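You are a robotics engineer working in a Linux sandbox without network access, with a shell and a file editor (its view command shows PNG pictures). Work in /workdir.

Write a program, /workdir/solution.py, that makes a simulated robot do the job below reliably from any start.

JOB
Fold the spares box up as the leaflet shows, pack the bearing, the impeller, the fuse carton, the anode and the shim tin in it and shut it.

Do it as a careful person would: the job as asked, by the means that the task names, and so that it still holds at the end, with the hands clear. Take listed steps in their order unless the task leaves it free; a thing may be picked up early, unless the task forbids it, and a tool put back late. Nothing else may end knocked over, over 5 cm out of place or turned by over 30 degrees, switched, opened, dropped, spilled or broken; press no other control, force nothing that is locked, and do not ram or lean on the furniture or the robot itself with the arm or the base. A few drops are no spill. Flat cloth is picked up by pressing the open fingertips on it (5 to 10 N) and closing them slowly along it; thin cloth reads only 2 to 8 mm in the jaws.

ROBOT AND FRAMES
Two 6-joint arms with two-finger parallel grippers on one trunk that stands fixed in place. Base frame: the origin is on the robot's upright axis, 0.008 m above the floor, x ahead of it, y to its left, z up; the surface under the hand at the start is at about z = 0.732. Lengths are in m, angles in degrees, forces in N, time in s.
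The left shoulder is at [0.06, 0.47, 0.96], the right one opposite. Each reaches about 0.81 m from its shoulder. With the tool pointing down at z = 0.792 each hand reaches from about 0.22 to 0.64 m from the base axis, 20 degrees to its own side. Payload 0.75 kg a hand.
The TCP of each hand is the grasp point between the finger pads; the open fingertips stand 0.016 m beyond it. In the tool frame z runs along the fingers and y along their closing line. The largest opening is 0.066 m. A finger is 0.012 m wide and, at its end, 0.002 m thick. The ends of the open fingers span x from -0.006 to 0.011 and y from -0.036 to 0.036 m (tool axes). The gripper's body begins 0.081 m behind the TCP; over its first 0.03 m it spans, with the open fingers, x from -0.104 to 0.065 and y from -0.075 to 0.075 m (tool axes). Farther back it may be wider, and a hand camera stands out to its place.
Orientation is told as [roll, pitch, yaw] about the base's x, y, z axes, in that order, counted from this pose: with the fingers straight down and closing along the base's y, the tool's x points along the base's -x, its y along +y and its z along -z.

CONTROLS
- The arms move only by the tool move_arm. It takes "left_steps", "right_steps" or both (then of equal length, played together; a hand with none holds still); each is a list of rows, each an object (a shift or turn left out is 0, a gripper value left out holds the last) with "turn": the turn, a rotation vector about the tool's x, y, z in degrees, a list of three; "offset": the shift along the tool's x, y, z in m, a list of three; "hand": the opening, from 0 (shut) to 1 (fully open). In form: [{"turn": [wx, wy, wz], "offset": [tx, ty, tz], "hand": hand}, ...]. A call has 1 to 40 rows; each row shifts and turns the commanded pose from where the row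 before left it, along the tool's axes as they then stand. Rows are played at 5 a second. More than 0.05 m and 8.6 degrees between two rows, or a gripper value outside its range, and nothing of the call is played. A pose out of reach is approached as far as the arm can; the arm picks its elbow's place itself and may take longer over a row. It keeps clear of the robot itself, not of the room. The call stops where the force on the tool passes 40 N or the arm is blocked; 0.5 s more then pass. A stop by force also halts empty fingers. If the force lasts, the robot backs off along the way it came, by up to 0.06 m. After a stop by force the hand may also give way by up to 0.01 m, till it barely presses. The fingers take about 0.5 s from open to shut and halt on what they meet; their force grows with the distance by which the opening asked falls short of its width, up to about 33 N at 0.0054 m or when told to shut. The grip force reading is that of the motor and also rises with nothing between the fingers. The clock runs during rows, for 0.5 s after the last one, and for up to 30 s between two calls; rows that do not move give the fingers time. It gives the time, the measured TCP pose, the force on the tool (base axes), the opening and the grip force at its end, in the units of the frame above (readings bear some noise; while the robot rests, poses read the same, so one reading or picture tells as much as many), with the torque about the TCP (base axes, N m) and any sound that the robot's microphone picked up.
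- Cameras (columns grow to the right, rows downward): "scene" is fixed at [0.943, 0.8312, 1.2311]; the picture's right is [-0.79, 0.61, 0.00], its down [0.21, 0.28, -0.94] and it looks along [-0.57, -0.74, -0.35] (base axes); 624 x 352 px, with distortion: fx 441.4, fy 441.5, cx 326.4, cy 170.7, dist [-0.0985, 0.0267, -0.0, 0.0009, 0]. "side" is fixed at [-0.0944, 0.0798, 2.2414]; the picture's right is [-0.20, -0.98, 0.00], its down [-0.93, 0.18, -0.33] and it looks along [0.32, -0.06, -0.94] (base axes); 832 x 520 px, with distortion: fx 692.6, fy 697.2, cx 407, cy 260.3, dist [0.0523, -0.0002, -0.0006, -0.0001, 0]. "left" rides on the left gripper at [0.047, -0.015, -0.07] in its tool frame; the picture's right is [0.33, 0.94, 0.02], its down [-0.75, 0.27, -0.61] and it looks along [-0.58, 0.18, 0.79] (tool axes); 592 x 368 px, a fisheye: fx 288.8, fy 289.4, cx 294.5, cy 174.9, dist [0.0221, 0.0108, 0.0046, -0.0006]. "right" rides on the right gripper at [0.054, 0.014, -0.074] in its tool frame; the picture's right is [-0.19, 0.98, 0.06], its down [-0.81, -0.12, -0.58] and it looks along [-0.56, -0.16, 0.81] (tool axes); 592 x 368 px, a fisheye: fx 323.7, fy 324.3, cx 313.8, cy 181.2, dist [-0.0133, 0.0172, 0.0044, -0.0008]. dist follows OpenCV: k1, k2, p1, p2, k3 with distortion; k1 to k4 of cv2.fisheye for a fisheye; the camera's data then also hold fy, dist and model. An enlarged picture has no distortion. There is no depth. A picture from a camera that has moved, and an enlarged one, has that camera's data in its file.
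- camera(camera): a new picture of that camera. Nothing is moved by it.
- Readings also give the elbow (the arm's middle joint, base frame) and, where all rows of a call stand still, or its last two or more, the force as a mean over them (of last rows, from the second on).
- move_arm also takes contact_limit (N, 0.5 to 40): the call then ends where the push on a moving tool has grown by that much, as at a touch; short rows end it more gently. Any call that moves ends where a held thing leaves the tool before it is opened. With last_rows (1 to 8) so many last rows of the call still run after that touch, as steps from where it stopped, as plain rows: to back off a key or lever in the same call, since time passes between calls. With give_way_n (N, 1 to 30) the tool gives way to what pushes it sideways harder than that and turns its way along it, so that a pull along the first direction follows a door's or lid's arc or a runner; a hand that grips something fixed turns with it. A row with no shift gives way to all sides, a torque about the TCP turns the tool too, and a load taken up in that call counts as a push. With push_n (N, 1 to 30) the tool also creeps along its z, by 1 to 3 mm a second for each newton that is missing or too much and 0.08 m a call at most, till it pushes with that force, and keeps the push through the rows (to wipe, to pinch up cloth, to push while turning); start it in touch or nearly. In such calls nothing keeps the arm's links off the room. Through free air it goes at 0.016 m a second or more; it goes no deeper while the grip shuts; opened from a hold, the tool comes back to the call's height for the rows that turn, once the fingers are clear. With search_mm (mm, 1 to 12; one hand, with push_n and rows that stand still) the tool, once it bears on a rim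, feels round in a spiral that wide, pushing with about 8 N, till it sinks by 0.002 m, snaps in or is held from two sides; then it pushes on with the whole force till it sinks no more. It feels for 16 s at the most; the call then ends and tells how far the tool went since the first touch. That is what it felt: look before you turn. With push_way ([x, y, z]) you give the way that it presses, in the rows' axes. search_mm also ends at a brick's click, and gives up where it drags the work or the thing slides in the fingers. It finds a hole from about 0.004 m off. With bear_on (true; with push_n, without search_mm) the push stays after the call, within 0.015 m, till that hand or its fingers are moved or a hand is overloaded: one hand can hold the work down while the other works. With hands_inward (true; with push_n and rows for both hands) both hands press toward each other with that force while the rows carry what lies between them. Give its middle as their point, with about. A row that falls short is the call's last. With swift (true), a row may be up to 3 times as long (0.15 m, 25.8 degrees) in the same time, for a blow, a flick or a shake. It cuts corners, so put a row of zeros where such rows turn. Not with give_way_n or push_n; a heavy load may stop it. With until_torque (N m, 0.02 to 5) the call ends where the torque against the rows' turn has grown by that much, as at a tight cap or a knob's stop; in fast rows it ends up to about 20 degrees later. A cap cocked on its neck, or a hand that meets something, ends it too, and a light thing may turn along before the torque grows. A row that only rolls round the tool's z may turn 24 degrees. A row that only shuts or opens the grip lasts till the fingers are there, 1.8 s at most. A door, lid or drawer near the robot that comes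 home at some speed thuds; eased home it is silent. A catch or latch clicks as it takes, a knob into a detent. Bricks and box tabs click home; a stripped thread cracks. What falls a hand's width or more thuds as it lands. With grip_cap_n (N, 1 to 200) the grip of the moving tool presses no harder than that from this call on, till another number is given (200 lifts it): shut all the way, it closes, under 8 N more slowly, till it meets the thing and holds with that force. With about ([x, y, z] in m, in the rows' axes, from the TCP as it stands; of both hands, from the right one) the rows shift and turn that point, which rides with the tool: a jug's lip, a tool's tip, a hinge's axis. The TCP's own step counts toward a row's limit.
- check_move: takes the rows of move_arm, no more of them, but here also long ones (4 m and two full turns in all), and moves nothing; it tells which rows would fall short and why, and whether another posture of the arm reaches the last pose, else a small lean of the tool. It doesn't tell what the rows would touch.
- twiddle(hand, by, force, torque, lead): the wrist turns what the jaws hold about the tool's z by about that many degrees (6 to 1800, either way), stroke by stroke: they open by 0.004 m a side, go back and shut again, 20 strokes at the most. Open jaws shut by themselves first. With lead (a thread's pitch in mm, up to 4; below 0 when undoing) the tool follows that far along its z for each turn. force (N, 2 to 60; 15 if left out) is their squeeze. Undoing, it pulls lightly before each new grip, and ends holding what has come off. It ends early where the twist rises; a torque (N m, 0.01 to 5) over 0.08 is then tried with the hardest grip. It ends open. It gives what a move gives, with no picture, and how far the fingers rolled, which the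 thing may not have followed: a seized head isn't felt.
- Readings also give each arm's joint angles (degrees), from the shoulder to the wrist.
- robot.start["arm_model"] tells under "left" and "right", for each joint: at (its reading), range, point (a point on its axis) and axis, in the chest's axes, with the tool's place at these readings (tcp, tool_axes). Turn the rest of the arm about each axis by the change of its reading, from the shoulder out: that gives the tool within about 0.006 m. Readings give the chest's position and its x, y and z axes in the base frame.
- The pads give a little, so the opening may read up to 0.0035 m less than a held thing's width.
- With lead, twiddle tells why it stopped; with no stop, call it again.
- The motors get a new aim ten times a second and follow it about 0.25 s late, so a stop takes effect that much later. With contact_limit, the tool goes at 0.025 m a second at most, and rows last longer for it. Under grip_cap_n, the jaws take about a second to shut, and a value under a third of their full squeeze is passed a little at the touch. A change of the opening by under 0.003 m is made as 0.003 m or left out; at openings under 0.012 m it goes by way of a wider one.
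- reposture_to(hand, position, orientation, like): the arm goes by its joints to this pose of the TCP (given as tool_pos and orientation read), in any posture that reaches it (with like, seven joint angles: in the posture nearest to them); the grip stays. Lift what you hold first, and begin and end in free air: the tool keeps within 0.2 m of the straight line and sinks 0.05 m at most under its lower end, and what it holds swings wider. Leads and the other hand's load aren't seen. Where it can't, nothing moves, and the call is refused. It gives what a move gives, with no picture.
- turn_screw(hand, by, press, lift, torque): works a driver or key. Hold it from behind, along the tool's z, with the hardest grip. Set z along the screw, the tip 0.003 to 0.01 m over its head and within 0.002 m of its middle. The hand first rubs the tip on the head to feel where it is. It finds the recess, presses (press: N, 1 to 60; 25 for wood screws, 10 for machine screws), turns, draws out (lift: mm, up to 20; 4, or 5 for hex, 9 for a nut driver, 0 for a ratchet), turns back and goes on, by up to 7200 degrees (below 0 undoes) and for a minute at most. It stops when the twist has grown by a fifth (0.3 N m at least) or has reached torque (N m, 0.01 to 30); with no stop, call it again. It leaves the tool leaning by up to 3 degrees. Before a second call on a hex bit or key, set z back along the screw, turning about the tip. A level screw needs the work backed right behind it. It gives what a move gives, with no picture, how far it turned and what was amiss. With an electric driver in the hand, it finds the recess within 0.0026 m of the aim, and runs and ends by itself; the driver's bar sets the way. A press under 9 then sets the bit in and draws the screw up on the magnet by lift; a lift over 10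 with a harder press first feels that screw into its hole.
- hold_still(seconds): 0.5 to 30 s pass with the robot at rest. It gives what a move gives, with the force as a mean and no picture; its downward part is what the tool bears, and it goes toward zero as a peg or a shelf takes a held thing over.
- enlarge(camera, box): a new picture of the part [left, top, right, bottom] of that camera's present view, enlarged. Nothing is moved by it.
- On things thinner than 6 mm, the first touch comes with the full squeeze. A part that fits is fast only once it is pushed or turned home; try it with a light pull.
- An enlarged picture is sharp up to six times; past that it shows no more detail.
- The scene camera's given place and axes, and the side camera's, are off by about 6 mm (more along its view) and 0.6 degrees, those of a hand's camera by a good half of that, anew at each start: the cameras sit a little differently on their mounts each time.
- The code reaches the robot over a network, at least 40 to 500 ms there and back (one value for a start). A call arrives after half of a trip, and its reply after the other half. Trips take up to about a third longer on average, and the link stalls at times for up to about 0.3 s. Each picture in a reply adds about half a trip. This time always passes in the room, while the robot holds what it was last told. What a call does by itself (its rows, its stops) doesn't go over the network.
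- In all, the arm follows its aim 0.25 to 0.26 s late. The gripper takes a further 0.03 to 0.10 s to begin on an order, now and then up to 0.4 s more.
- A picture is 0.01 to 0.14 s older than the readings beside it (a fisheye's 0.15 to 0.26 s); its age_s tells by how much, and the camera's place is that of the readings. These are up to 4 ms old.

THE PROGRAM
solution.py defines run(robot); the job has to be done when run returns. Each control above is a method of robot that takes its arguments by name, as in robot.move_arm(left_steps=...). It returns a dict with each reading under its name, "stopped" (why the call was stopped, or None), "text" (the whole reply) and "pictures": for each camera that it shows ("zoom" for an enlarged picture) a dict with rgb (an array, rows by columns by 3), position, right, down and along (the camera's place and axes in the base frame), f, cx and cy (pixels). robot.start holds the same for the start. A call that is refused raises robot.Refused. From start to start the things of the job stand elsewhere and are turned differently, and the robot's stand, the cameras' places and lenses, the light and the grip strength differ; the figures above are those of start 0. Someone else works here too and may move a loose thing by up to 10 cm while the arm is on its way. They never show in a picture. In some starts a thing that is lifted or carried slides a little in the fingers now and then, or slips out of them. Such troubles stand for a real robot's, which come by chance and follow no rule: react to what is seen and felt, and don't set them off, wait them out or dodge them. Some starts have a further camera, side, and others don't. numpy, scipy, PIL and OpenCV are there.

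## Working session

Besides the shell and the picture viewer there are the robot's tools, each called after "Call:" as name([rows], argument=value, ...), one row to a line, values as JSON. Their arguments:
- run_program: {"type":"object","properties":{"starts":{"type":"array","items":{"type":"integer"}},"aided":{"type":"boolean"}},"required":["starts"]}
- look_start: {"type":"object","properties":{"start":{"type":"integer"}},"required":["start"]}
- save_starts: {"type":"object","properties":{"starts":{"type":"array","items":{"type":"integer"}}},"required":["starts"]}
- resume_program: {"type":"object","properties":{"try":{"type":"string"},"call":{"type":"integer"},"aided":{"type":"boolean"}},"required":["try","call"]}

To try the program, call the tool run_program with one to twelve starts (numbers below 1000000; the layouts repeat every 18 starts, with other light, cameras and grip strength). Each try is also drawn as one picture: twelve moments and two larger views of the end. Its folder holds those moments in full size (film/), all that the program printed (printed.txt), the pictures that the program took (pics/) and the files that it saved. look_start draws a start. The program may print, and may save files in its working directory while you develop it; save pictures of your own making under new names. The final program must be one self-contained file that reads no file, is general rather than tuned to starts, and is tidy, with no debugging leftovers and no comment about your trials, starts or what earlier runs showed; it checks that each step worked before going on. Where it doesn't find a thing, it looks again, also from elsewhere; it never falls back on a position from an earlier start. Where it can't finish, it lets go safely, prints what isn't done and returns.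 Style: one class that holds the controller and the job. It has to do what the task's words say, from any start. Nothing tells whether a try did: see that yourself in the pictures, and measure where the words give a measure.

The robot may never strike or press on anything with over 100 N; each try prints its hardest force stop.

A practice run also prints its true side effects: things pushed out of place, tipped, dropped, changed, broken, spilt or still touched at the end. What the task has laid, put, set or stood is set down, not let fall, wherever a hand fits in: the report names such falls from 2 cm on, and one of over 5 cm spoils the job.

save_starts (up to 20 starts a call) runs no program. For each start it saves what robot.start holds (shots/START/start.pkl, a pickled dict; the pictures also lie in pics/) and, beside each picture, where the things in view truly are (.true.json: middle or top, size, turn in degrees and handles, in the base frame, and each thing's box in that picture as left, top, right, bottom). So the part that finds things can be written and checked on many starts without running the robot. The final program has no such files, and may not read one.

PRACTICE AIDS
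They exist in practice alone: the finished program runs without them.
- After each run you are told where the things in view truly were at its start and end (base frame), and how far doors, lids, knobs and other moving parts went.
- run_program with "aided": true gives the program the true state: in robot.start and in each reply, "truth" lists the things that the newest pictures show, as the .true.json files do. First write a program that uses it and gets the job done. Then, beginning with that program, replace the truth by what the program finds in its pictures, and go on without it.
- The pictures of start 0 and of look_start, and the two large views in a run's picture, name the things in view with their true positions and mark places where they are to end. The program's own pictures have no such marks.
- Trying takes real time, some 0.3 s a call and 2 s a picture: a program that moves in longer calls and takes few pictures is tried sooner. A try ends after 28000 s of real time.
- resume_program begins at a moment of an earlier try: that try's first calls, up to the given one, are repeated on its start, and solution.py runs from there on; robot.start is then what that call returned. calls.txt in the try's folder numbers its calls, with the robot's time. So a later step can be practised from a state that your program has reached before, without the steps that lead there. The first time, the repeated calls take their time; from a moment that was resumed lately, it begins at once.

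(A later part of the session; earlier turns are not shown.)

```bash
cd /workdir && cat src/a_head.py
```

```text
"""Fold the spares box, pack the five spares in it and shut it.

Lengths are in mm and angles in degrees, except in the calls to the robot.
Box frame: origin in the middle of the base panel, +X away from the robot, +Y toward the lid.
Hand frame: origin between the fingertips, z toward the wrist, y along the closing line.
"""
from contextlib import suppress
from itertools import product

import cv2
import numpy as np
from scipy.ndimage import map_coordinates
from scipy.optimize import least_squares
from scipy.spatial import cKDTree
from scipy.spatial.transform import Rotation

LEFT, RIGHT = HANDS = ("left", "right")
OTHER = {LEFT: RIGHT, RIGHT: LEFT}
SIDES = {1: "far", -1: "near"}


def require(condition, complaint):
    if not condition:
        raise RuntimeError(complaint)


# ---------------------------------------------------------------- geometry

def sin(a):
    return np.sin(np.radians(a))


def cos(a):
    return np.cos(np.radians(a))


def atan2(y, x):
    return np.degrees(np.arctan2(y, x))


def norm(v):
    return np.linalg.norm(v, axis=-1)


def unit(v):
    return v / (norm(v)[..., None] + 1e-12)


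def at(x=0, y=0, z=0):
    place = np.stack(np.broadcast_arrays(x, y, z), -1)
    frame = np.zeros(place.shape[:-1] + (4, 4)) + np.eye(4)
    frame[..., :3, 3] = place
    return frame


def turn(axis, angle):
    frame = np.zeros(np.shape(angle) + (4, 4)) + np.eye(4)
    i, j = (axis + 1) % 3, (axis + 2) % 3
    frame[..., i, i] = frame[..., j, j] = cos(angle)
    frame[..., j, i] = sin(angle)
    frame[..., i, j] = -sin(angle)
    return frame


def rx(angle):
    return turn(0, angle)


def ry(angle):
    return turn(1, angle)


def rz(angle):
    return turn(2, angle)


def inv(frame):
    return np.linalg.inv(frame)


def apply(frame, points):
    """Points (n, 3) of one frame or of many, in the parent frame."""
    return np.asarray(points, float) @ np.swapaxes(frame[..., :3, :3], -1, -2) + frame[..., None, :3, 3]


def from_vector(v):
    frame = at(*v[:3])
    frame[:3, :3] = Rotation.from_rotvec(v[3:], degrees=True).as_matrix()
    return frame


def to_vector(frame):
    spin = Rotation.from_matrix(frame[..., :3, :3]).as_rotvec(degrees=True)
    return np.concatenate([frame[..., :3, 3], spin], -1)


def yaw(frame):
    return atan2(frame[..., 1, 0], frame[..., 0, 0])


def tool(x, y, z, lean_x=0, lean_y=0, heading=0, finger=0):
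    """Hand pose with the point `finger` of its closing line at x, y, z and the wrist leaning toward +X, +Y."""
    return at(x, y, z) @ rx(np.negative(lean_y)) @ ry(lean_x) @ rz(heading) @ at(0, np.negative(finger), 0)


def beyond(points, low, high):
    """Signed distance of points from a block."""
    out = np.maximum(low - points, points - high)
    return norm(np.maximum(out, 0)) + np.minimum(out.max(-1), 0)


# ---------------------------------------------------------------- the arms

SHOULDER = {LEFT: (60, 470, 960), RIGHT: (60, -470, 960)}
UPPER_ARM, FOREARM, WRIST_TO_TCP = (59.55, 0, 300), 300, 199.74
JOINT_SIGN = {LEFT: np.array([-1, 1, 1, -1, 1, -1]), RIGHT: np.ones(6)}
# The lower bounds of elbow and wrist keep the arm off its singular postures.
JOINT_LOW, JOINT_HIGH = np.array([-170, -100, 24, -170, 12, -170]), np.array([170, 64, 162, 170, 123, 170])
TCP_TO_HAND = at(4, 0, 16) @ ry(180)
JAWS = 66
SHOULDER_STIFFNESS = 5200  # N mm a degree
PLATE = np.array([[-400, -700, 0], [170, 700, 833]])  # the robot's own mounting plate
TURRET = 112, 1050  # radius and top of what each arm stands on
HOME = {LEFT: at(300, 400, 1010), RIGHT: at(300, -400, 1010)}
# Balls (x, y, z, radius) round one finger, and round the rest of the hand.
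FINGER_BALLS = np.array([(0, 1, 4, 4), (2, 5, 18, 8), (4, 10, 35, 12), (7, 14, 60, 17)])
HAND_BALLS = np.array([(x, y, 101, 9) for x in (-7, 15) for y in (-66, 66)]
                      + [(4, y, 111, 20) for y in (-55, -28, 0, 28, 55)]
                      + [(4, 0, 141, 33), (4, 0, 181, 30), (86, 0, 121, 32), (49, 0, 131, 22)])
FOREARM_BALLS = np.array([(0, 0, z, 33) for z in range(FOREARM, 0, -50)])
LOAD_BALLS = np.array([(x, y, 5, 14) for x in (-16, 16) for y in (-16, 16)])
TIP_CORNERS = [(-3.5, 34.7 * g, 0) for g in SIDES]  # the corners of the open fingers that stand out in their pictures
FINGER_HULL = np.array([(-5, -1, -1), (6, -1, -1), (-5, 2, -1), (6, 2, -1), (-12, 3, 50), (-12, 25, 50),
                        (24, 3, 50), (24, 25, 50), (-20, 4, 72), (-20, 28, 72), (28, 4, 72), (28, 28, 72)])


def links(hand, q):
    """Frames of the elbow, the wrist and the hand for joint angles (..., 6)."""
    q = np.moveaxis(q, -1, 0)
    elbow = at(*SHOULDER[hand]) @ rz(q[0]) @ ry(q[1]) @ at(*UPPER_ARM) @ ry(q[2])
    wrist = elbow @ at(z=FOREARM) @ rz(q[3])
    return elbow, wrist, wrist @ ry(q[4]) @ rz(q[5]) @ at(z=WRIST_TO_TCP) @ TCP_TO_HAND


def forward(hand, q):
    return links(hand, q)[2]


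def joints(hand, pose):
    """Joint angles for hand poses; out of reach, the elbow's goes on below its range."""
    flange = pose @ inv(at(z=WRIST_TO_TCP) @ TCP_TO_HAND)
    x, y, z = np.moveaxis(flange[..., :3, 3] - SHOULDER[hand], -1, 0)
    upper, crank = np.hypot(UPPER_ARM[0], UPPER_ARM[2]), atan2(UPPER_ARM[0], UPPER_ARM[2])
    c = (x * x + y * y + z * z - upper ** 2 - FOREARM ** 2) / (2 * upper * FOREARM)
    bend = np.degrees(np.arccos(np.clip(c, -1, 1)))
    waist = atan2(y, x)
    shoulder = atan2(np.hypot(x, y), z) - atan2(FOREARM * sin(bend), upper + FOREARM * cos(bend)) - crank
    m = ry(-shoulder - bend - crank) @ rz(-waist) @ flange
    return np.stack([waist, shoulder, bend + crank - 60 * np.maximum(c - 1, 0),
                     atan2(m[..., 1, 2], m[..., 0, 2]), np.degrees(np.arccos(np.clip(m[..., 2, 2], -1, 1))),
                     atan2(m[..., 2, 1], -m[..., 2, 0])], -1)


def lag(hand, q, way):
    """How far gravity and friction leave each joint from its command, after it has moved that way."""
    elbow, wrist, pose = links(hand, q)
    outward = np.array([cos(q[0]), sin(q[0]), 0]) / 1000
    e, w, g = elbow[:3, 3], wrist[:3, 3], apply(pose, [(24, 0, 113)])[0]
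    masses = [(.545, e), (.73, e + .625 * (w - e)), (.705, g)]
    at_shoulder, at_elbow = (9.81 * sum(m * (p - o) @ outward for m, p in masses) for o in (SHOULDER[hand], e))
    at_wrist = np.cross(g - w, [0, 0, -.0069])
    middle = [0, .35 + .152 * at_shoulder, .09 * at_elbow,
              1.3 * wrist[:3, 2] @ at_wrist, .4 * wrist[:3, 1] @ at_wrist, 0]
    return middle - way * [.16, .64 + .074 * at_shoulder, .33 + .06 * at_elbow, .22, .3, .22]


def balls(hand, q, opening, loaded=False):
    """Centres and radii of balls round the fingers (the first eight), the hand, the forearm and a held spare."""
    elbow, _, pose = links(hand, q)
    finger = FINGER_BALLS + [0, opening / 2, 0, 0]
    lens = [(-52, 15 if hand == RIGHT else -15, 102, 22)]
    groups = [(pose, np.vstack([finger, finger * [1, -1, 1, 1], HAND_BALLS, lens])), (elbow, FOREARM_BALLS)]
    if loaded:
        groups.append((at(*np.moveaxis(pose[..., :3, 3], -1, 0)), LOAD_BALLS))
    return (np.concatenate([apply(frame, group[:, :3]) for frame, group in groups], -2),
            np.concatenate([group[:, 3] for _, group in groups]))


# ---------------------------------------------------------------- the blank

def mirrored(half):
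    return half + [(-x, y) for x, y in half[::-1]]


def blank_panels():
    """name: parent, its crease (x, y, direction in which the panel leaves it), convex pieces of its outline."""
    tab = [(35.5, -180), (71, -180), (71, -184.8), (69, -187.4), (37.2, -187.4), (35.5, -184.8)]
    panels = {
        "base": (None, (0, 0, 0), [mirrored([(96.6, -81.8), (96.6, 81.7)])]),
        "front wall": ("base", (0, -81.8, -90), [mirrored([(98.1, -131.7), (98.1, -81.8)])]),
        "wall top": ("front wall", (0, -130.6, -90), [mirrored([(94.2, -137.4), (94.2, -130.6)])]),
        "inner wall": ("wall top", (0, -137.4, -90),
                       [mirrored([(90.8, -184.8), (93.6, -137.4)]), tab, [(-x, y) for x, y in tab]]),
        "back wall": ("base", (0, 81.7, 90), [mirrored([(96.7, 81.7), (96.7, 131.7)])]),
        "lid": ("back wall", (0, 130.9, 90), [mirrored([(93, 130.9), (93, 284.8)])]),
        "flap": ("lid", (0, 283.8, 90), [mirrored([(87, 283.8), (75.4, 324)])])}
    for g, name in SIDES.items():
        def flip(outline):
            return [[(g * x, y) for x, y in outline]]
        side, outward = name + " side", 90 - 90 * g
        panels[side] = ("base", (g * 96.6, 0, outward), flip([(96.6, -79), (145.2, -79), (145.2, 79), (96.6, 79)]))
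        panels[name + " front ear"] = (side, (0, -78.2, -90), flip(
            [(100, -138.2), (133.3, -138.2), (143.3, -119), (143.3, -78.2), (100, -78.2)]))
        panels[name + " back ear"] = (side, (0, 78.3, 90), flip(
            [(100, 78.3), (143.3, 78.3), (143.3, 115.3), (133.3, 134.8), (100, 134.8)]))
        panels[name + " wing"] = ("lid", (g * 92, 0, outward), flip(
            [(92, 137.5), (100.5, 139), (108.5, 144.4), (117, 154), (125, 166.5), (132.6, 182), (132.6, 261), (92, 277)]))
    return panels


PANELS = blank_panels()
CREASE = {name: at(x, y) @ rz(a) for name, (_, (x, y, a), _) in PANELS.items()}
FROM_CREASE = {name: inv(frame) for name, frame in CREASE.items()}
PIECES = [(name, np.array([(x, y, z) for z in (-1.5, 1.5) for x, y in outline]))
          for name, (_, _, outlines) in PANELS.items() for outline in outlines]
FRONT_FOLDED = {"front wall": 89.5, "wall top": 88, "inner wall": 91, "far side": 89, "near side": 89,
                "far front ear": 90, "near front ear": 90}
LEAFLET_SIZE, LEAFLET_LEAN = (420, 300), 30  # its frame lies in the middle of its foot, with x into it
REAR_STAND, RIB_DEPTH = np.array([(185, -230, -20), (500, 320, 280)]), 75


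def panel_frames(angles):
    """For each panel, the frame that takes its points from the flat blank to the folded box."""
    frames = {}
    for name, (parent, _, _) in PANELS.items():
        frames[name] = frames.get(parent, np.eye(4))
        if angles.get(name):
            frames[name] = frames[name] @ CREASE[name] @ ry(-angles[name]) @ FROM_CREASE[name]
    return frames


def prisms(frame, angles):
    frames = panel_frames(angles)
    return [apply(frame @ frames[name], corners) for name, corners in PIECES]


def rim(corners):
    """Short stretches (n, 2, 3) along the edges of both faces of a prism."""
    lines = [np.linspace(a, b, 2 + int(norm(b - a) / 3)) for face in np.split(corners, 2)
             for a, b in zip(face, np.roll(face, 1, 0))]
    return np.vstack([np.stack([line[:-1], line[1:]], 1) for line in lines])


STRETCHES = np.vstack([rim(corners) for _, corners in PIECES])
STRETCH_PANEL = np.concatenate([[list(PANELS).index(name)] * len(rim(corners)) for name, corners in PIECES])
TAB_SLOTS = np.vstack([rim(np.array([(g * x, y, z) for z in (-1.5, 1.5) for x, y in
                                     ((35, -77), (72, -77), (72, -72.5), (35, -72.5))])) for g in SIDES])


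def stretches(frame, angles, which=slice(None)):
    return apply((frame @ np.array(list(panel_frames(angles).values())))[STRETCH_PANEL[which]], STRETCHES[which])


def box_distance(points, angles, pieces=PIECES):
    """Distance of points (box frame) from the nearest panel."""
    frames = panel_frames(angles)
    return np.min([beyond(apply(inv(frames[name]), points), corners.min(0), corners.max(0))
                   for name, corners in pieces], 0)


# ---------------------------------------------------------------- the hand cameras

def project(picture, points):
    x, y, z = np.moveaxis(points, -1, 0)
    k, r = picture["dist"], np.hypot(x, y) + 1e-9
    t = np.minimum(np.arctan2(r, z), 1.7)
    s = t * (1 + k[0] * t ** 2 + k[1] * t ** 4 + k[2] * t ** 6 + k[3] * t ** 8) / r
    return np.stack([picture["cx"] + picture["f"] * x * s, picture["cy"] + picture["fy"] * y * s], -1)


def sample(picture, image, points):
    """Values of an image at points of its camera's frame; 0 outside it."""
    columns, rows = np.moveaxis(project(picture, points), -1, 0)
    return map_coordinates(image.astype("f4"), [rows, columns], order=1)


def rays(picture, pixels):
    if not len(pixels):
        return np.zeros((0, 3))
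    matrix = np.array([[picture["f"], 0, picture["cx"]], [0, picture["fy"], picture["cy"]], [0, 0, 1]])
    flat = cv2.fisheye.undistortPoints(np.array(pixels, float)[:, None], matrix, np.array(picture["dist"], float))
    return unit(np.c_[flat[:, 0], np.ones(len(flat))])


def outside(sights, solids):
    """Angle (radians) by which each ray passes outside the outline of convex prisms; negative inside."""
    nearest = np.full(len(sights), np.inf)
    for size in {len(corners) for corners in solids}:
        corners = unit(np.array([c for c in solids if len(c) == size]))
        ring = np.arange(size // 2)
        ahead = np.roll(ring, 1)
        planes = unit(np.cross(corners[:, np.r_[ring, ring + size // 2, ring]],
                               corners[:, np.r_[ahead, ahead + size // 2, ring + size // 2]]))
        planes = np.concatenate([planes, -planes], 1)
        reach = (planes @ np.swapaxes(corners, 1, 2)).max(2)
        bounding = np.argsort(reach, 1)[:, :size // 2 + 2, None]
        gaps = np.take_along_axis(planes, bounding, 1) @ sights.T - np.take_along_axis(reach[..., None], bounding, 1)
        nearest = np.minimum(nearest, gaps.max(1).min(0))
    return nearest


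def trace(picture, mask, signal):
    """Rays (n, 2, 3) to where a signal falls most steeply near the pixels of a mask, and the ways in which it falls."""
    rows, columns = np.argwhere(mask)[::3].T
    across = unit(np.stack([cv2.Sobel(signal, -1, i, 1 - i, ksize=5)[rows, columns] for i in (1, 0)], -1))
    samples = np.c_[columns, rows][:, None] + np.arange(-3, 3.01, .25)[:, None] * across[:, None]
    profile = map_coordinates(signal, [samples[..., 1], samples[..., 0]], mode="nearest")
    steepest = samples[np.arange(len(samples)), np.gradient(profile, axis=1).argmax(1)]
    sights = rays(picture, steepest)
    return np.stack([sights, unit(rays(picture, steepest - across) - sights)], 1)


def match_edges(picture, view, angles, gate):
    """Pair both sets of a picture's edge points with stretches of the box's outlines that are near and face the same way."""
    ends, pixel, solids = stretches(view, angles), 1 / picture["f"], prisms(view, angles)
    level = {name: abs(frame[2, 2]) for name, frame in panel_frames(angles).items()}
    weights, pairs = np.repeat([1, (gate + 4) * pixel / .6], 3), []
    for edges, most in zip(picture["edges"], (2, .6)):
        index = np.tile(np.flatnonzero(np.array(list(level.values()))[STRETCH_PANEL] < most), 2)
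        sights, outward = unit(ends[index].mean(1)), unit(np.cross(ends[index, 0], ends[index, 1]))
        outward[len(index) // 2:] *= -1
        own = [solid for solid, (name, _) in zip(solids, PIECES) if level[name] < most]
        bare = outside(sights + 2 * pixel * outward, own) > 1.8 * pixel
        distance, nearest = cKDTree(np.c_[sights, outward][bare] * weights).query(edges.reshape(-1, 6) * weights)
        close = distance < (gate + 4) * pixel
        pairs.append((edges[close, 0], index[bare][nearest[close]]))
    return [np.concatenate(part) for part in zip(*pairs)]


def along(edges, ends, f):
    """Which edge points lie within three pixels of one of these stretches and run its way."""
    distance, nearest = cKDTree(unit(ends.mean(1))).query(edges[:, 0])
    across = unit(np.cross(ends[nearest, 0], ends[nearest, 1]))
    return (distance * f < 3) & (np.abs((across * edges[:, 1]).sum(1)) > .85)


def fit_outline(pictures, model, spread, gates=(30, 12, 4, 2)):
    """Fit parameters, expected within `spread` of 0, for which model(x) gives the box's views and fold angles."""
    x = np.zeros(len(spread))
    for gate in gates:
        views, angles = model(x)
        pairs = [match_edges(picture, view, angles, gate) for picture, view in zip(pictures, views)]

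        def misses(v):
            views, angles = model(v)
            parts = []
            for picture, view, (sights, which) in zip(pictures, views, pairs):
                ends = stretches(view, angles, which)
                miss = picture["f"] * (sights * unit(np.cross(ends[:, 0], ends[:, 1]))).sum(1) / (gate / 3)
                parts.append(np.sign(miss) * np.sqrt(np.log1p(miss ** 2)))
            return np.concatenate([v / spread * max(gate / 6, 1), *parts])

        fit = least_squares(misses, x, x_scale=spread, max_nfev=10, ftol=1e-3)
        x = fit.x
    return x, fit.jac[len(x):], fit.fun[len(x):]


def on_plane(camera, sights, height):
    """Where rays meet a level plane."""
    way = sights @ camera[:3, :3].T
    return camera[:3, 3] + way * ((camera[2, 3] - height) / np.maximum(-way[:, 2], .02))[:, None]


def grow(mask, size):
    return cv2.dilate(mask.astype("u1"), cv2.getStructuringElement(cv2.MORPH_ELLIPSE, (size, size))) > 0


def shrink(mask, size):
    return ~grow(~mask, size)
```

```bash
cd /workdir && cat src/a_strokes.py
```

```text
# ---------------------------------------------------------------- the strokes
# Each gives its variants as an array (variants, poses, 4, 4) of hand poses in the box frame, the preferred one first.

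def variants(stroke, *options):
    return np.array([stroke(*choice) for choice in product(*options)])


def lid_frame(back, lid=0):
    return at(0, 81.7) @ rx(back) @ at(0, 49.2) @ rx(lid) @ at(0, -130.9)


def tipped(angle):
    return at(0, -83, angle * .7) @ rx(angle) @ at(0, 83)


def holding(xs, ys, leans, headings):
    """Both open fingertips come down on the card."""
    return variants(lambda x, y, lean, heading: tool(x, y, [75, 17, 5], 0, lean, heading), xs, ys, leans, headings)


PINS = {LEFT: holding((0, 20, -20), (50,), (28, 38), (90, -90)), RIGHT: holding((0,), (-20,), (-27, -18), (-90,))}
ENDS = {RIGHT: -1, LEFT: 1}  # the end of the box at which each hand works
BACK_PIN = holding((0,), (62,), (-25, -35), (-90, -75))
BACKSTOP = variants(lambda heading: tool(0, [-135, -85], [60, 40], 0, -55, heading), (90, -90))


def side_pin(g, end):
    return holding((-15 * g, 12 - 13 * g), (55 * end,), (30 * end, 40 * end), (-90, 90))


def wall_grip(leans=(0,), headings=(0, 180)):
    """The fingers come down on both faces of the finished front wall."""
    return variants(lambda lean, x, heading: tool(x, -78.4, [75, 22], 0, lean, heading), leans, (0, -30, 30), headings)


STRADDLE_REACH = {"far side": 49, "near side": 49, "wall top": 54.6}


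def straddle(panel):
    """One fingertip pins the card inside a crease, and the other lifts the panel by its edge."""
    inside = 62 - STRADDLE_REACH[panel]
    return variants(lambda along, g: CREASE[panel] @ tool(-inside, along, 4, [0, 3, -38], 0, 90 * g, 33 * g),
                    (0, -20, 20) if panel == "wall top" else (0, -30, 30, -60, 60), SIDES)


def straddle_stroke(panel, upright, roll):
    """Poses and openings of a whole straddle; it starts rolled so that the outer fingertip lies below the card's face."""
    reach, local = STRADDLE_REACH[panel], FROM_CREASE[panel] @ upright
    g, pinned = np.sign(local[1, 0]), 59.5 - reach
    up, down = np.r_[roll + np.arange(4), np.linspace(5, 37, 7)], np.linspace(32, 5, 5)
    spans = np.sqrt(reach ** 2 - (2 + pinned * sin(up)) ** 2) + pinned * cos(up)
    spans = np.r_[[JAWS] * 3, spans, np.linspace(spans[-1] + 4, JAWS, 5)]
    inside = pinned + np.r_[[3] * 3, 4, 3, 2, 1, 1 + .15 * up[4:], .1 * down]
    z = np.r_[60, 14, [4] * 5, [3] * 12]
    poses = CREASE[panel] @ tool(-inside, local[1, 3], z, -np.r_[[roll] * 3, up, down], 0, 90 * g, g * spans / 2)
    return poses, spans - np.r_[[0] * 3, 5, [8] * 10, [0] * 5]


def side_sweep(g, end, start=15):
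    """The outer finger takes a side by its raised edge, near that end, and folds it well past upright."""
    up, over = np.linspace(min(start, 70), 90, 6), np.array([110, 130, 150, 166, 140, 110, 80])
    outward = np.r_[[49 * cos(start) + 6] * 4, 37 * cos(up) - 3, 36 * cos(over) - 3 * sin(over), 18]
    z = np.r_[70, 14, 2, 1.5, np.maximum(49 * sin(up) - 15, 1.5), 36 * sin(over) + 4, 70]
    return variants(lambda lean, y, heading: tool(g * (96.6 + outward), end * y, z, 3 * g, end * lean, heading,
                                                  -33 * g * sin(heading)), (12, 24), (35, 58), (90 * end,))


def ear_sweep(g, end, start=0):
    """The outer finger swings an ear in; `end` is -1 at the front, where the sides still lean out, and 1 at the back."""
    first = min(start, 0) - 25
    a = np.r_[first, np.linspace(first, 130 + 10 * end, 12), 105, 85, 60, 60]
    x, y = g * (100 - 45 * sin(a) - .4 * (end < 0) * a.clip(-25, 0)), end * (78 + 45 * cos(a))
    z = np.r_[80, 20 + (end < 0) * (13 * sin(a[1:-1].clip(0)) - 7), 80]
    return variants(lambda inward, lean: tool(x, y, z, -g * inward, end * lean + 4, 90 * end, -33 * g * end),
                    (0, 7), (16, 28))


EAR_PINCH = np.array([(36, 118, 75, 54), (36, 118, 22, 54), (36, 70, 22, 54), (33, 58, 22, 44), (28, 48, 22, 36),
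                      (21, 42, 22, 27), (14, 39, 22, 19), (8, 38, 22, 13), (1.5, 38, 22, 3)])


def ear_pinch(g, end, side=85):
    """The inner finger takes an ear on round, till the jaws press it flat against its side."""
    inside, y, z, opening = EAR_PINCH.T
    x = g * (96.6 + 24 * cos(side) * inside / inside[0] - inside + opening / 2)
    return variants(lambda lean, heading: tool(x, end * y, z, 0, end * lean, end * heading), (20, 32), (90, -90))


def wall_lift():
    """Both fingertips slide under the raised front edge and stand the front wall up."""
    a = np.r_[0, 5, 10, 15, 22, np.arange(30, 106, 15), 85, 65, 45, 30]
    radius = np.interp(a, [0, 15, 45], [94, 90, 85])
    y, z = np.r_[[-203] * 4, -86 - radius * cos(a), -185], np.r_[50, 12, 3, 2.5, np.maximum(radius * sin(a), 2), 110]
    return variants(lambda lean, heading: tool(0, y, z, 0, lean, heading), (-20, -28), (-90, 90))


def side_grip(leans=(38, 46), ys=(25, 45), sides=(1,)):
    return variants(lambda lean, y, heading, g: tool(g * np.array([106, 106, 97]), y, [90, 50, 28], 0, lean, heading),
                    leans, ys, (-90, 90), sides)


# Place of the pushing fingertip, leans, heading, opening, and by how much the jaws squeeze.
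ROLL_OVER = np.array([
    (-55, -175, 115, 0, -16, -78, 66, 0), (-55, -155, 54, 0, -16, -78, 66, 0), (-55, -122, 48, -3, -13, -78, 66, 0),
    (-56, -98, 68, -9, -7, -78, 66, 0),
    (-58, -66, 77, -16, 1, -78, 66, 0), (-62, -51, 70, -22, 8, -78, 66, 0), (-60, -40, 56, -22, 8, -78, 66, 0),
    (-57, -40, 56, -24, 8, -78, 55, 2), (-55, -40, 56, -24, 8, -78, 44, 5), (-55, -39, 56, -24, 8, -78, 44, 5),
    (-55, -38, 38, -20, 8, -78, 44, 3), (-55, -45, 26, -20, 8, -78, 46, 0), (-55, -45, 26, -6, 0, -78, 66, 0),
    (-55, -46, 26, -4, -2, -52, 66, 0), (-55, -47, 26, -2, -4, -26, 66, 0), (-55, -48, 26, 0, -6, 0, 66, 0),
    (-55, -51, 24, 0, -6, 0, 35, 0), (-54, -58, 16, 0, 2, 0, 30, 0), (-53, -58, 10, 0, 12, 0, 30, 0),
    (-52, -63, 10, 0, 12, 0, 24, 24), (-52, -72, 10, 0, 12, 0, 16, 16), (-52, -78, 10, 0, 3, 0, 9, 9)])


def roll_over(bend=15):
    """One finger rolls the front wall over while the other draws the near side upright; then both pinch it.

    The more the wall top is bent already, the lower the finger keeps, so that it stays behind the inner wall's edge.
    """
    x, y, z, lean_x, lean_y, heading, opening, _ = ROLL_OVER.T.copy()
    wall, lever = np.array([42, 65, 90, 90]), np.array([15, 24, 32, 38])
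    top = wall + np.r_[[bend + 15] * 3, bend / 2 + 48]
    y[2:6], z[2:6] = -81.8 - 49 * cos(wall) - lever * cos(top), 49 * sin(wall) + lever * sin(top)
    return tool(x, y, z, lean_x, lean_y, heading, opening / 2)[None]


def lid_lift():
    """The jaws take the flap of the tipped box and swing the lid and the back wall upright."""
    def stroke(lean, heading):
        back = np.array([10, 22, 36, 50, 64, 78, 91, 75, 58, 42, 42])
        lid = np.array([26, 12, 10, 9, 9, 9, 9, 6, 3, 0, 0])
        y = np.array([294, 299, 300, 300, 300, 300, 300, 298, 296, 294, 350])
        taken = at(0, -6, -2) @ tipped(19) @ lid_frame(-2, -1) @ tool(0, [380, 350, 294], [60, 0, 0], 0, 94, heading)
        return np.concatenate([taken, lid_frame(back, lid) @ tool(0, y, 0, 0, 90 + lean * back / 90, heading)])
    return variants(stroke, (12, 22, 32), (0, 180))


def wing_frame(g, lid, angle):
    return lid @ at(92 * g) @ ry(-g * np.asarray(angle))


def wing_lift(g, lid, start=0):
    """From the flap's side the jaws take a wing by its faces and break its crease."""
    angles, y = [start, start, 25, 40, 60, 75, 88, 70, 48, 48], np.r_[345, [251] * 8, 345]
    return variants(lambda splay, heading: wing_frame(g, lid, angles) @ at(27 * g, y) @ rz(-g * splay)
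                    @ tool(0, 0, 0, 0, 90, heading), (8, 0, 20), (90 + 90 * g, 90 - 90 * g))


WING_PINCH = np.array([(45, 345, 10, 24), (45, 246, 10, 24), (26, 246, 14, 28), (14, 246, 21, 35), (0, 246, 25, 38),
                       (-14, 246, 25, 36), (-25, 246, 21, 29), (-32, 246, 15, 21), (-34, 246, 8, 13),
                       (-30, 246, 1.5, 3)])


def wing_pinch(g, lid):
    """The upper finger takes a wing on over, till the jaws press it flat against the lid."""
    outward, y, above, opening = WING_PINCH.T
    return variants(lambda splay, heading: lid @ at(g * (92 + outward), y, above - opening / 2) @ rz(splay)
                    @ tool(0, 0, 0, 0, 90, heading), (0, -12, 12), (0, 180))


def flap_fold(back, lid, start):
    """The jaws take the flap by its faces and turn it in, letting the lid sink meanwhile."""
    angles = np.array([start, start, 25, 40, 60, 80, 95, 108, 85, 55, 55])
    sunk = np.array([0, 0, .1, .2, .3, .4, .45, .5, .3, 0, 0])
    frames = lid_frame(back * (1 - sunk), lid) @ at(0, 283.8) @ rx(angles)
    return variants(lambda x, heading: frames @ tool(x, np.r_[65, [14] * 9, 65], 0, 0, 90, heading), (0, 30, -30), (0, 180))


# Angles of back wall and lid, how far from its crease the upper finger pushes the lid, and the hand's lean.
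LID_PUSH = np.array([(15, 0, 200, 72), (17, 0, 140, 72), (30, 0, 135, 76), (50, 2, 115, 70), (70, 4, 90, 62),
                     (90, 6, 62, 55), (92, 25, 57, 53), (92, 45, 55, 50), (92, 62, 56, 37)])


def lid_push():
    """The upper finger raises the lid and tips it over the box; the lower one ends behind the back wall."""
    back, lid, lever, lean = LID_PUSH.T
    tips = (lid_frame(back, lid) @ at(0, 130.9 + lever, -3))[:, :3, 3].T
    opening = np.interp(back, [30, 70], [0, JAWS])
    return variants(lambda x, heading: at(x) @ tool(*tips, 0, lean, heading, -opening / 2 * cos(heading)),
                    (0, 30, -30), (0, 180))


# Slope of the lid, angle of the flap, the lower finger's place on it, and an allowance for the arm's give.
FLAP_TUCK = np.array([(44, 45, 29, 0), (32, 48, 29, 0), (22, 53, 29, 0), (22, 65, 29, 2), (22, 80, 29, 5), (21, 95, 29, 9),
                      (19, 104, 29, 12), (15, 104, 29, 12), (10.5, 102, 29, 12), (10, 65, 29, 4), (8, 30, 40, 0),
                      (4, 5, 40, 0), (0, -8, 40, 0)])


def flap_tuck():
    """With a fingertip on either side of the flap's crease, the jaws bend it in and take it down behind the front wall.

    The openings are given as well.
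    """
    slope, angle, lever, give = FLAP_TUCK.T
    crease = at(0, give) @ lid_frame(88, 92 - slope) @ at(0, 283.8)
    upper, lower = (crease @ at(0, -20, -1.5))[:, :3, 3], (crease @ rx(angle) @ at(0, lever, -1.5))[:, :3, 3]
    openings, lean = norm(upper - lower), -atan2(*(upper - lower).T[:0:-1])
    return variants(lambda heading: tool(*upper.T, 0, lean, heading, openings / 2 * cos(heading)), (0, 180)), openings


def stages():
    """For each panel in turn, the strokes that fold it: each as the jaws' opening and the variants for either hand."""
    needs, lid = {}, lid_frame(30, 2)
    for g, name in SIDES.items():
        needs[name + " side"] = [(JAWS, dict.fromkeys(HANDS, straddle(name + " side"))),
                                 (JAWS, {hand: side_sweep(g, end) for hand, end in ENDS.items()}),
                                 *[(JAWS, {hand: side_pin(g, end)}) for hand, end in ENDS.items()]]
    for hand, ear in ((RIGHT, " front ear"), (LEFT, " back ear")):
        pin = JAWS, {OTHER[hand]: PINS[OTHER[hand]]}
        for g, name in SIDES.items():
            needs[name + ear] = [(JAWS, {hand: ear_sweep(g, ENDS[hand])}), (45, {hand: ear_pinch(g, ENDS[hand])}), pin]
        if hand == RIGHT:
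            needs["front wall"] = [(JAWS, {RIGHT: straddle("wall top")}), (40, {RIGHT: wall_lift()}), pin]
            needs["inner wall"] = [(JAWS, {RIGHT: roll_over()}), (JAWS, {LEFT: side_grip()})]
    needs["back wall"] = [(30, {LEFT: lid_lift()}), (30, {RIGHT: wall_grip()})]
    for g, name in SIDES.items():
        needs[name + " wing"] = [(20, {LEFT: wing_lift(g, lid)}), (30, {LEFT: wing_pinch(g, lid)}), (JAWS, {RIGHT: BACK_PIN})]
    needs["flap"] = [(20, {LEFT: flap_fold(30, 2, 0)}), (JAWS, {RIGHT: BACK_PIN})]
    needs["lid"] = [(30, {LEFT: lid_push()}), (45, {RIGHT: flap_tuck()[0]}), (JAWS, {RIGHT: BACKSTOP}),
                    *[(50, {hand: variants(lambda x, heading: tool(0, 0, [8, 70], x, 22 * end, heading), (0, -12), (90, -90))})
                      for hand, end in ENDS.items()]]
    return needs


STAGES = stages()


# ---------------------------------------------------------------- the spares

# Length, width, the least turn that leaves each spare the same to the jaws, and the squeeze (N) that it is held with.
SPARES = {"bearing": (47, 47, 20, 25), "impeller": (44, 44, 60, 14), "fuse carton": (56, 38, 180, 5),
          "anode": (52, 30, 180, 25), "shim tin": (44, 44, 20, 14)}
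SPARE_HEIGHT = 20
# Tints as logarithms: brightness, red against green, blue against green.
STEEL, RUBBER, YELLOW, RED, HOLE, GROUND = ((.35, .13, .12), (-.75, .14, .1), (.25, .25, -.55), (-.2, .5, 0),
                                            (-1.4, .15, -.1), (-.1, .06, -.04))
TINT_WEIGHT = np.array([1, 2.5, 1.5])
# The top faces, as rounded bars (half length, half width, corner radius, direction, tint) painted over each other.
FACES = {"bearing": [(r, r, r, 0, tint) for r, tint in ((23.5, STEEL), (19.5, RUBBER), (13.5, STEEL), (10, RUBBER))],
         "impeller": [*[(26, 2.3, 2, a, RUBBER) for a in (0, 60, 120)],
                      *[(r, r, r, 0, tint) for r, tint in ((15, RUBBER), (9, YELLOW), (5.5, HOLE))]],
         "fuse carton": [(28, 19, 1, 0, YELLOW), (23, 13.5, 1, 0, STEEL)],
         "anode": [(26, 15, 5, 0, STEEL), (4, 4, 4, 0, HOLE)],
         "shim tin": [(22, 22, 22, 0, RED), (17.5, 7.5, 1, 0, STEEL)]}
SLOTS = at([50, -50, 50, -50, 0], [35, 35, -32, -32, 1], 1.5)
PITCHES = np.array([0, 12, -12, 24, -24, 35, -35, 45, -45])


def likeness(image, name, angle, cell, foot):
    """How well a spare, turned by that angle, matches a map of tints at each of its cells; 1 at best.

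    Its darker sides show between its top face and where its foot appears.
    """
    offsets = cell * np.arange(-(42 // cell), 42 // cell + 1)
    points = np.stack(np.broadcast_arrays(offsets, offsets[:, None], 0), -1)
    face, mask = np.zeros(points.shape) + GROUND, np.zeros(points.shape[:2])
    for depth, (length, width, radius, direction, tint) in product(np.linspace(1, 0, 6), FACES[name]):
        half = np.array([length, width]) - radius
        distance = beyond(apply(rz(-angle - direction), points - depth * foot)[..., :2], -half, half) - radius
        face += np.clip(.5 - distance / 3, 0, 1)[..., None] * (tint - face - (.7 * (depth > 0), 0, 0))
        mask = np.maximum(mask, np.clip(3 - distance / 2, 0, 1))
    mask /= mask.sum()
    face = (face - np.tensordot(mask, face, 2)) * TINT_WEIGHT
    image = cv2.GaussianBlur((image * TINT_WEIGHT).astype("f4"), (0, 0), 1 / cell)
    common = sum(cv2.filter2D(image[..., i], -1, mask * face[..., i]) for i in range(3))
    variance = cv2.filter2D((image ** 2).sum(2), -1, mask) - (cv2.filter2D(image, -1, mask) ** 2).sum(2)
    return 2 * common / (variance + np.sum(mask * (face ** 2).sum(2)))


def grasp(heading, pitch, roll=0):
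    """Hand pose in the frame of a spare, whose origin lies under its middle, with x along its length."""
    return at(z=12) @ rz(heading) @ ry(pitch) @ rx(roll) @ at(z=-7 + np.abs(roll) / 2.5)
```

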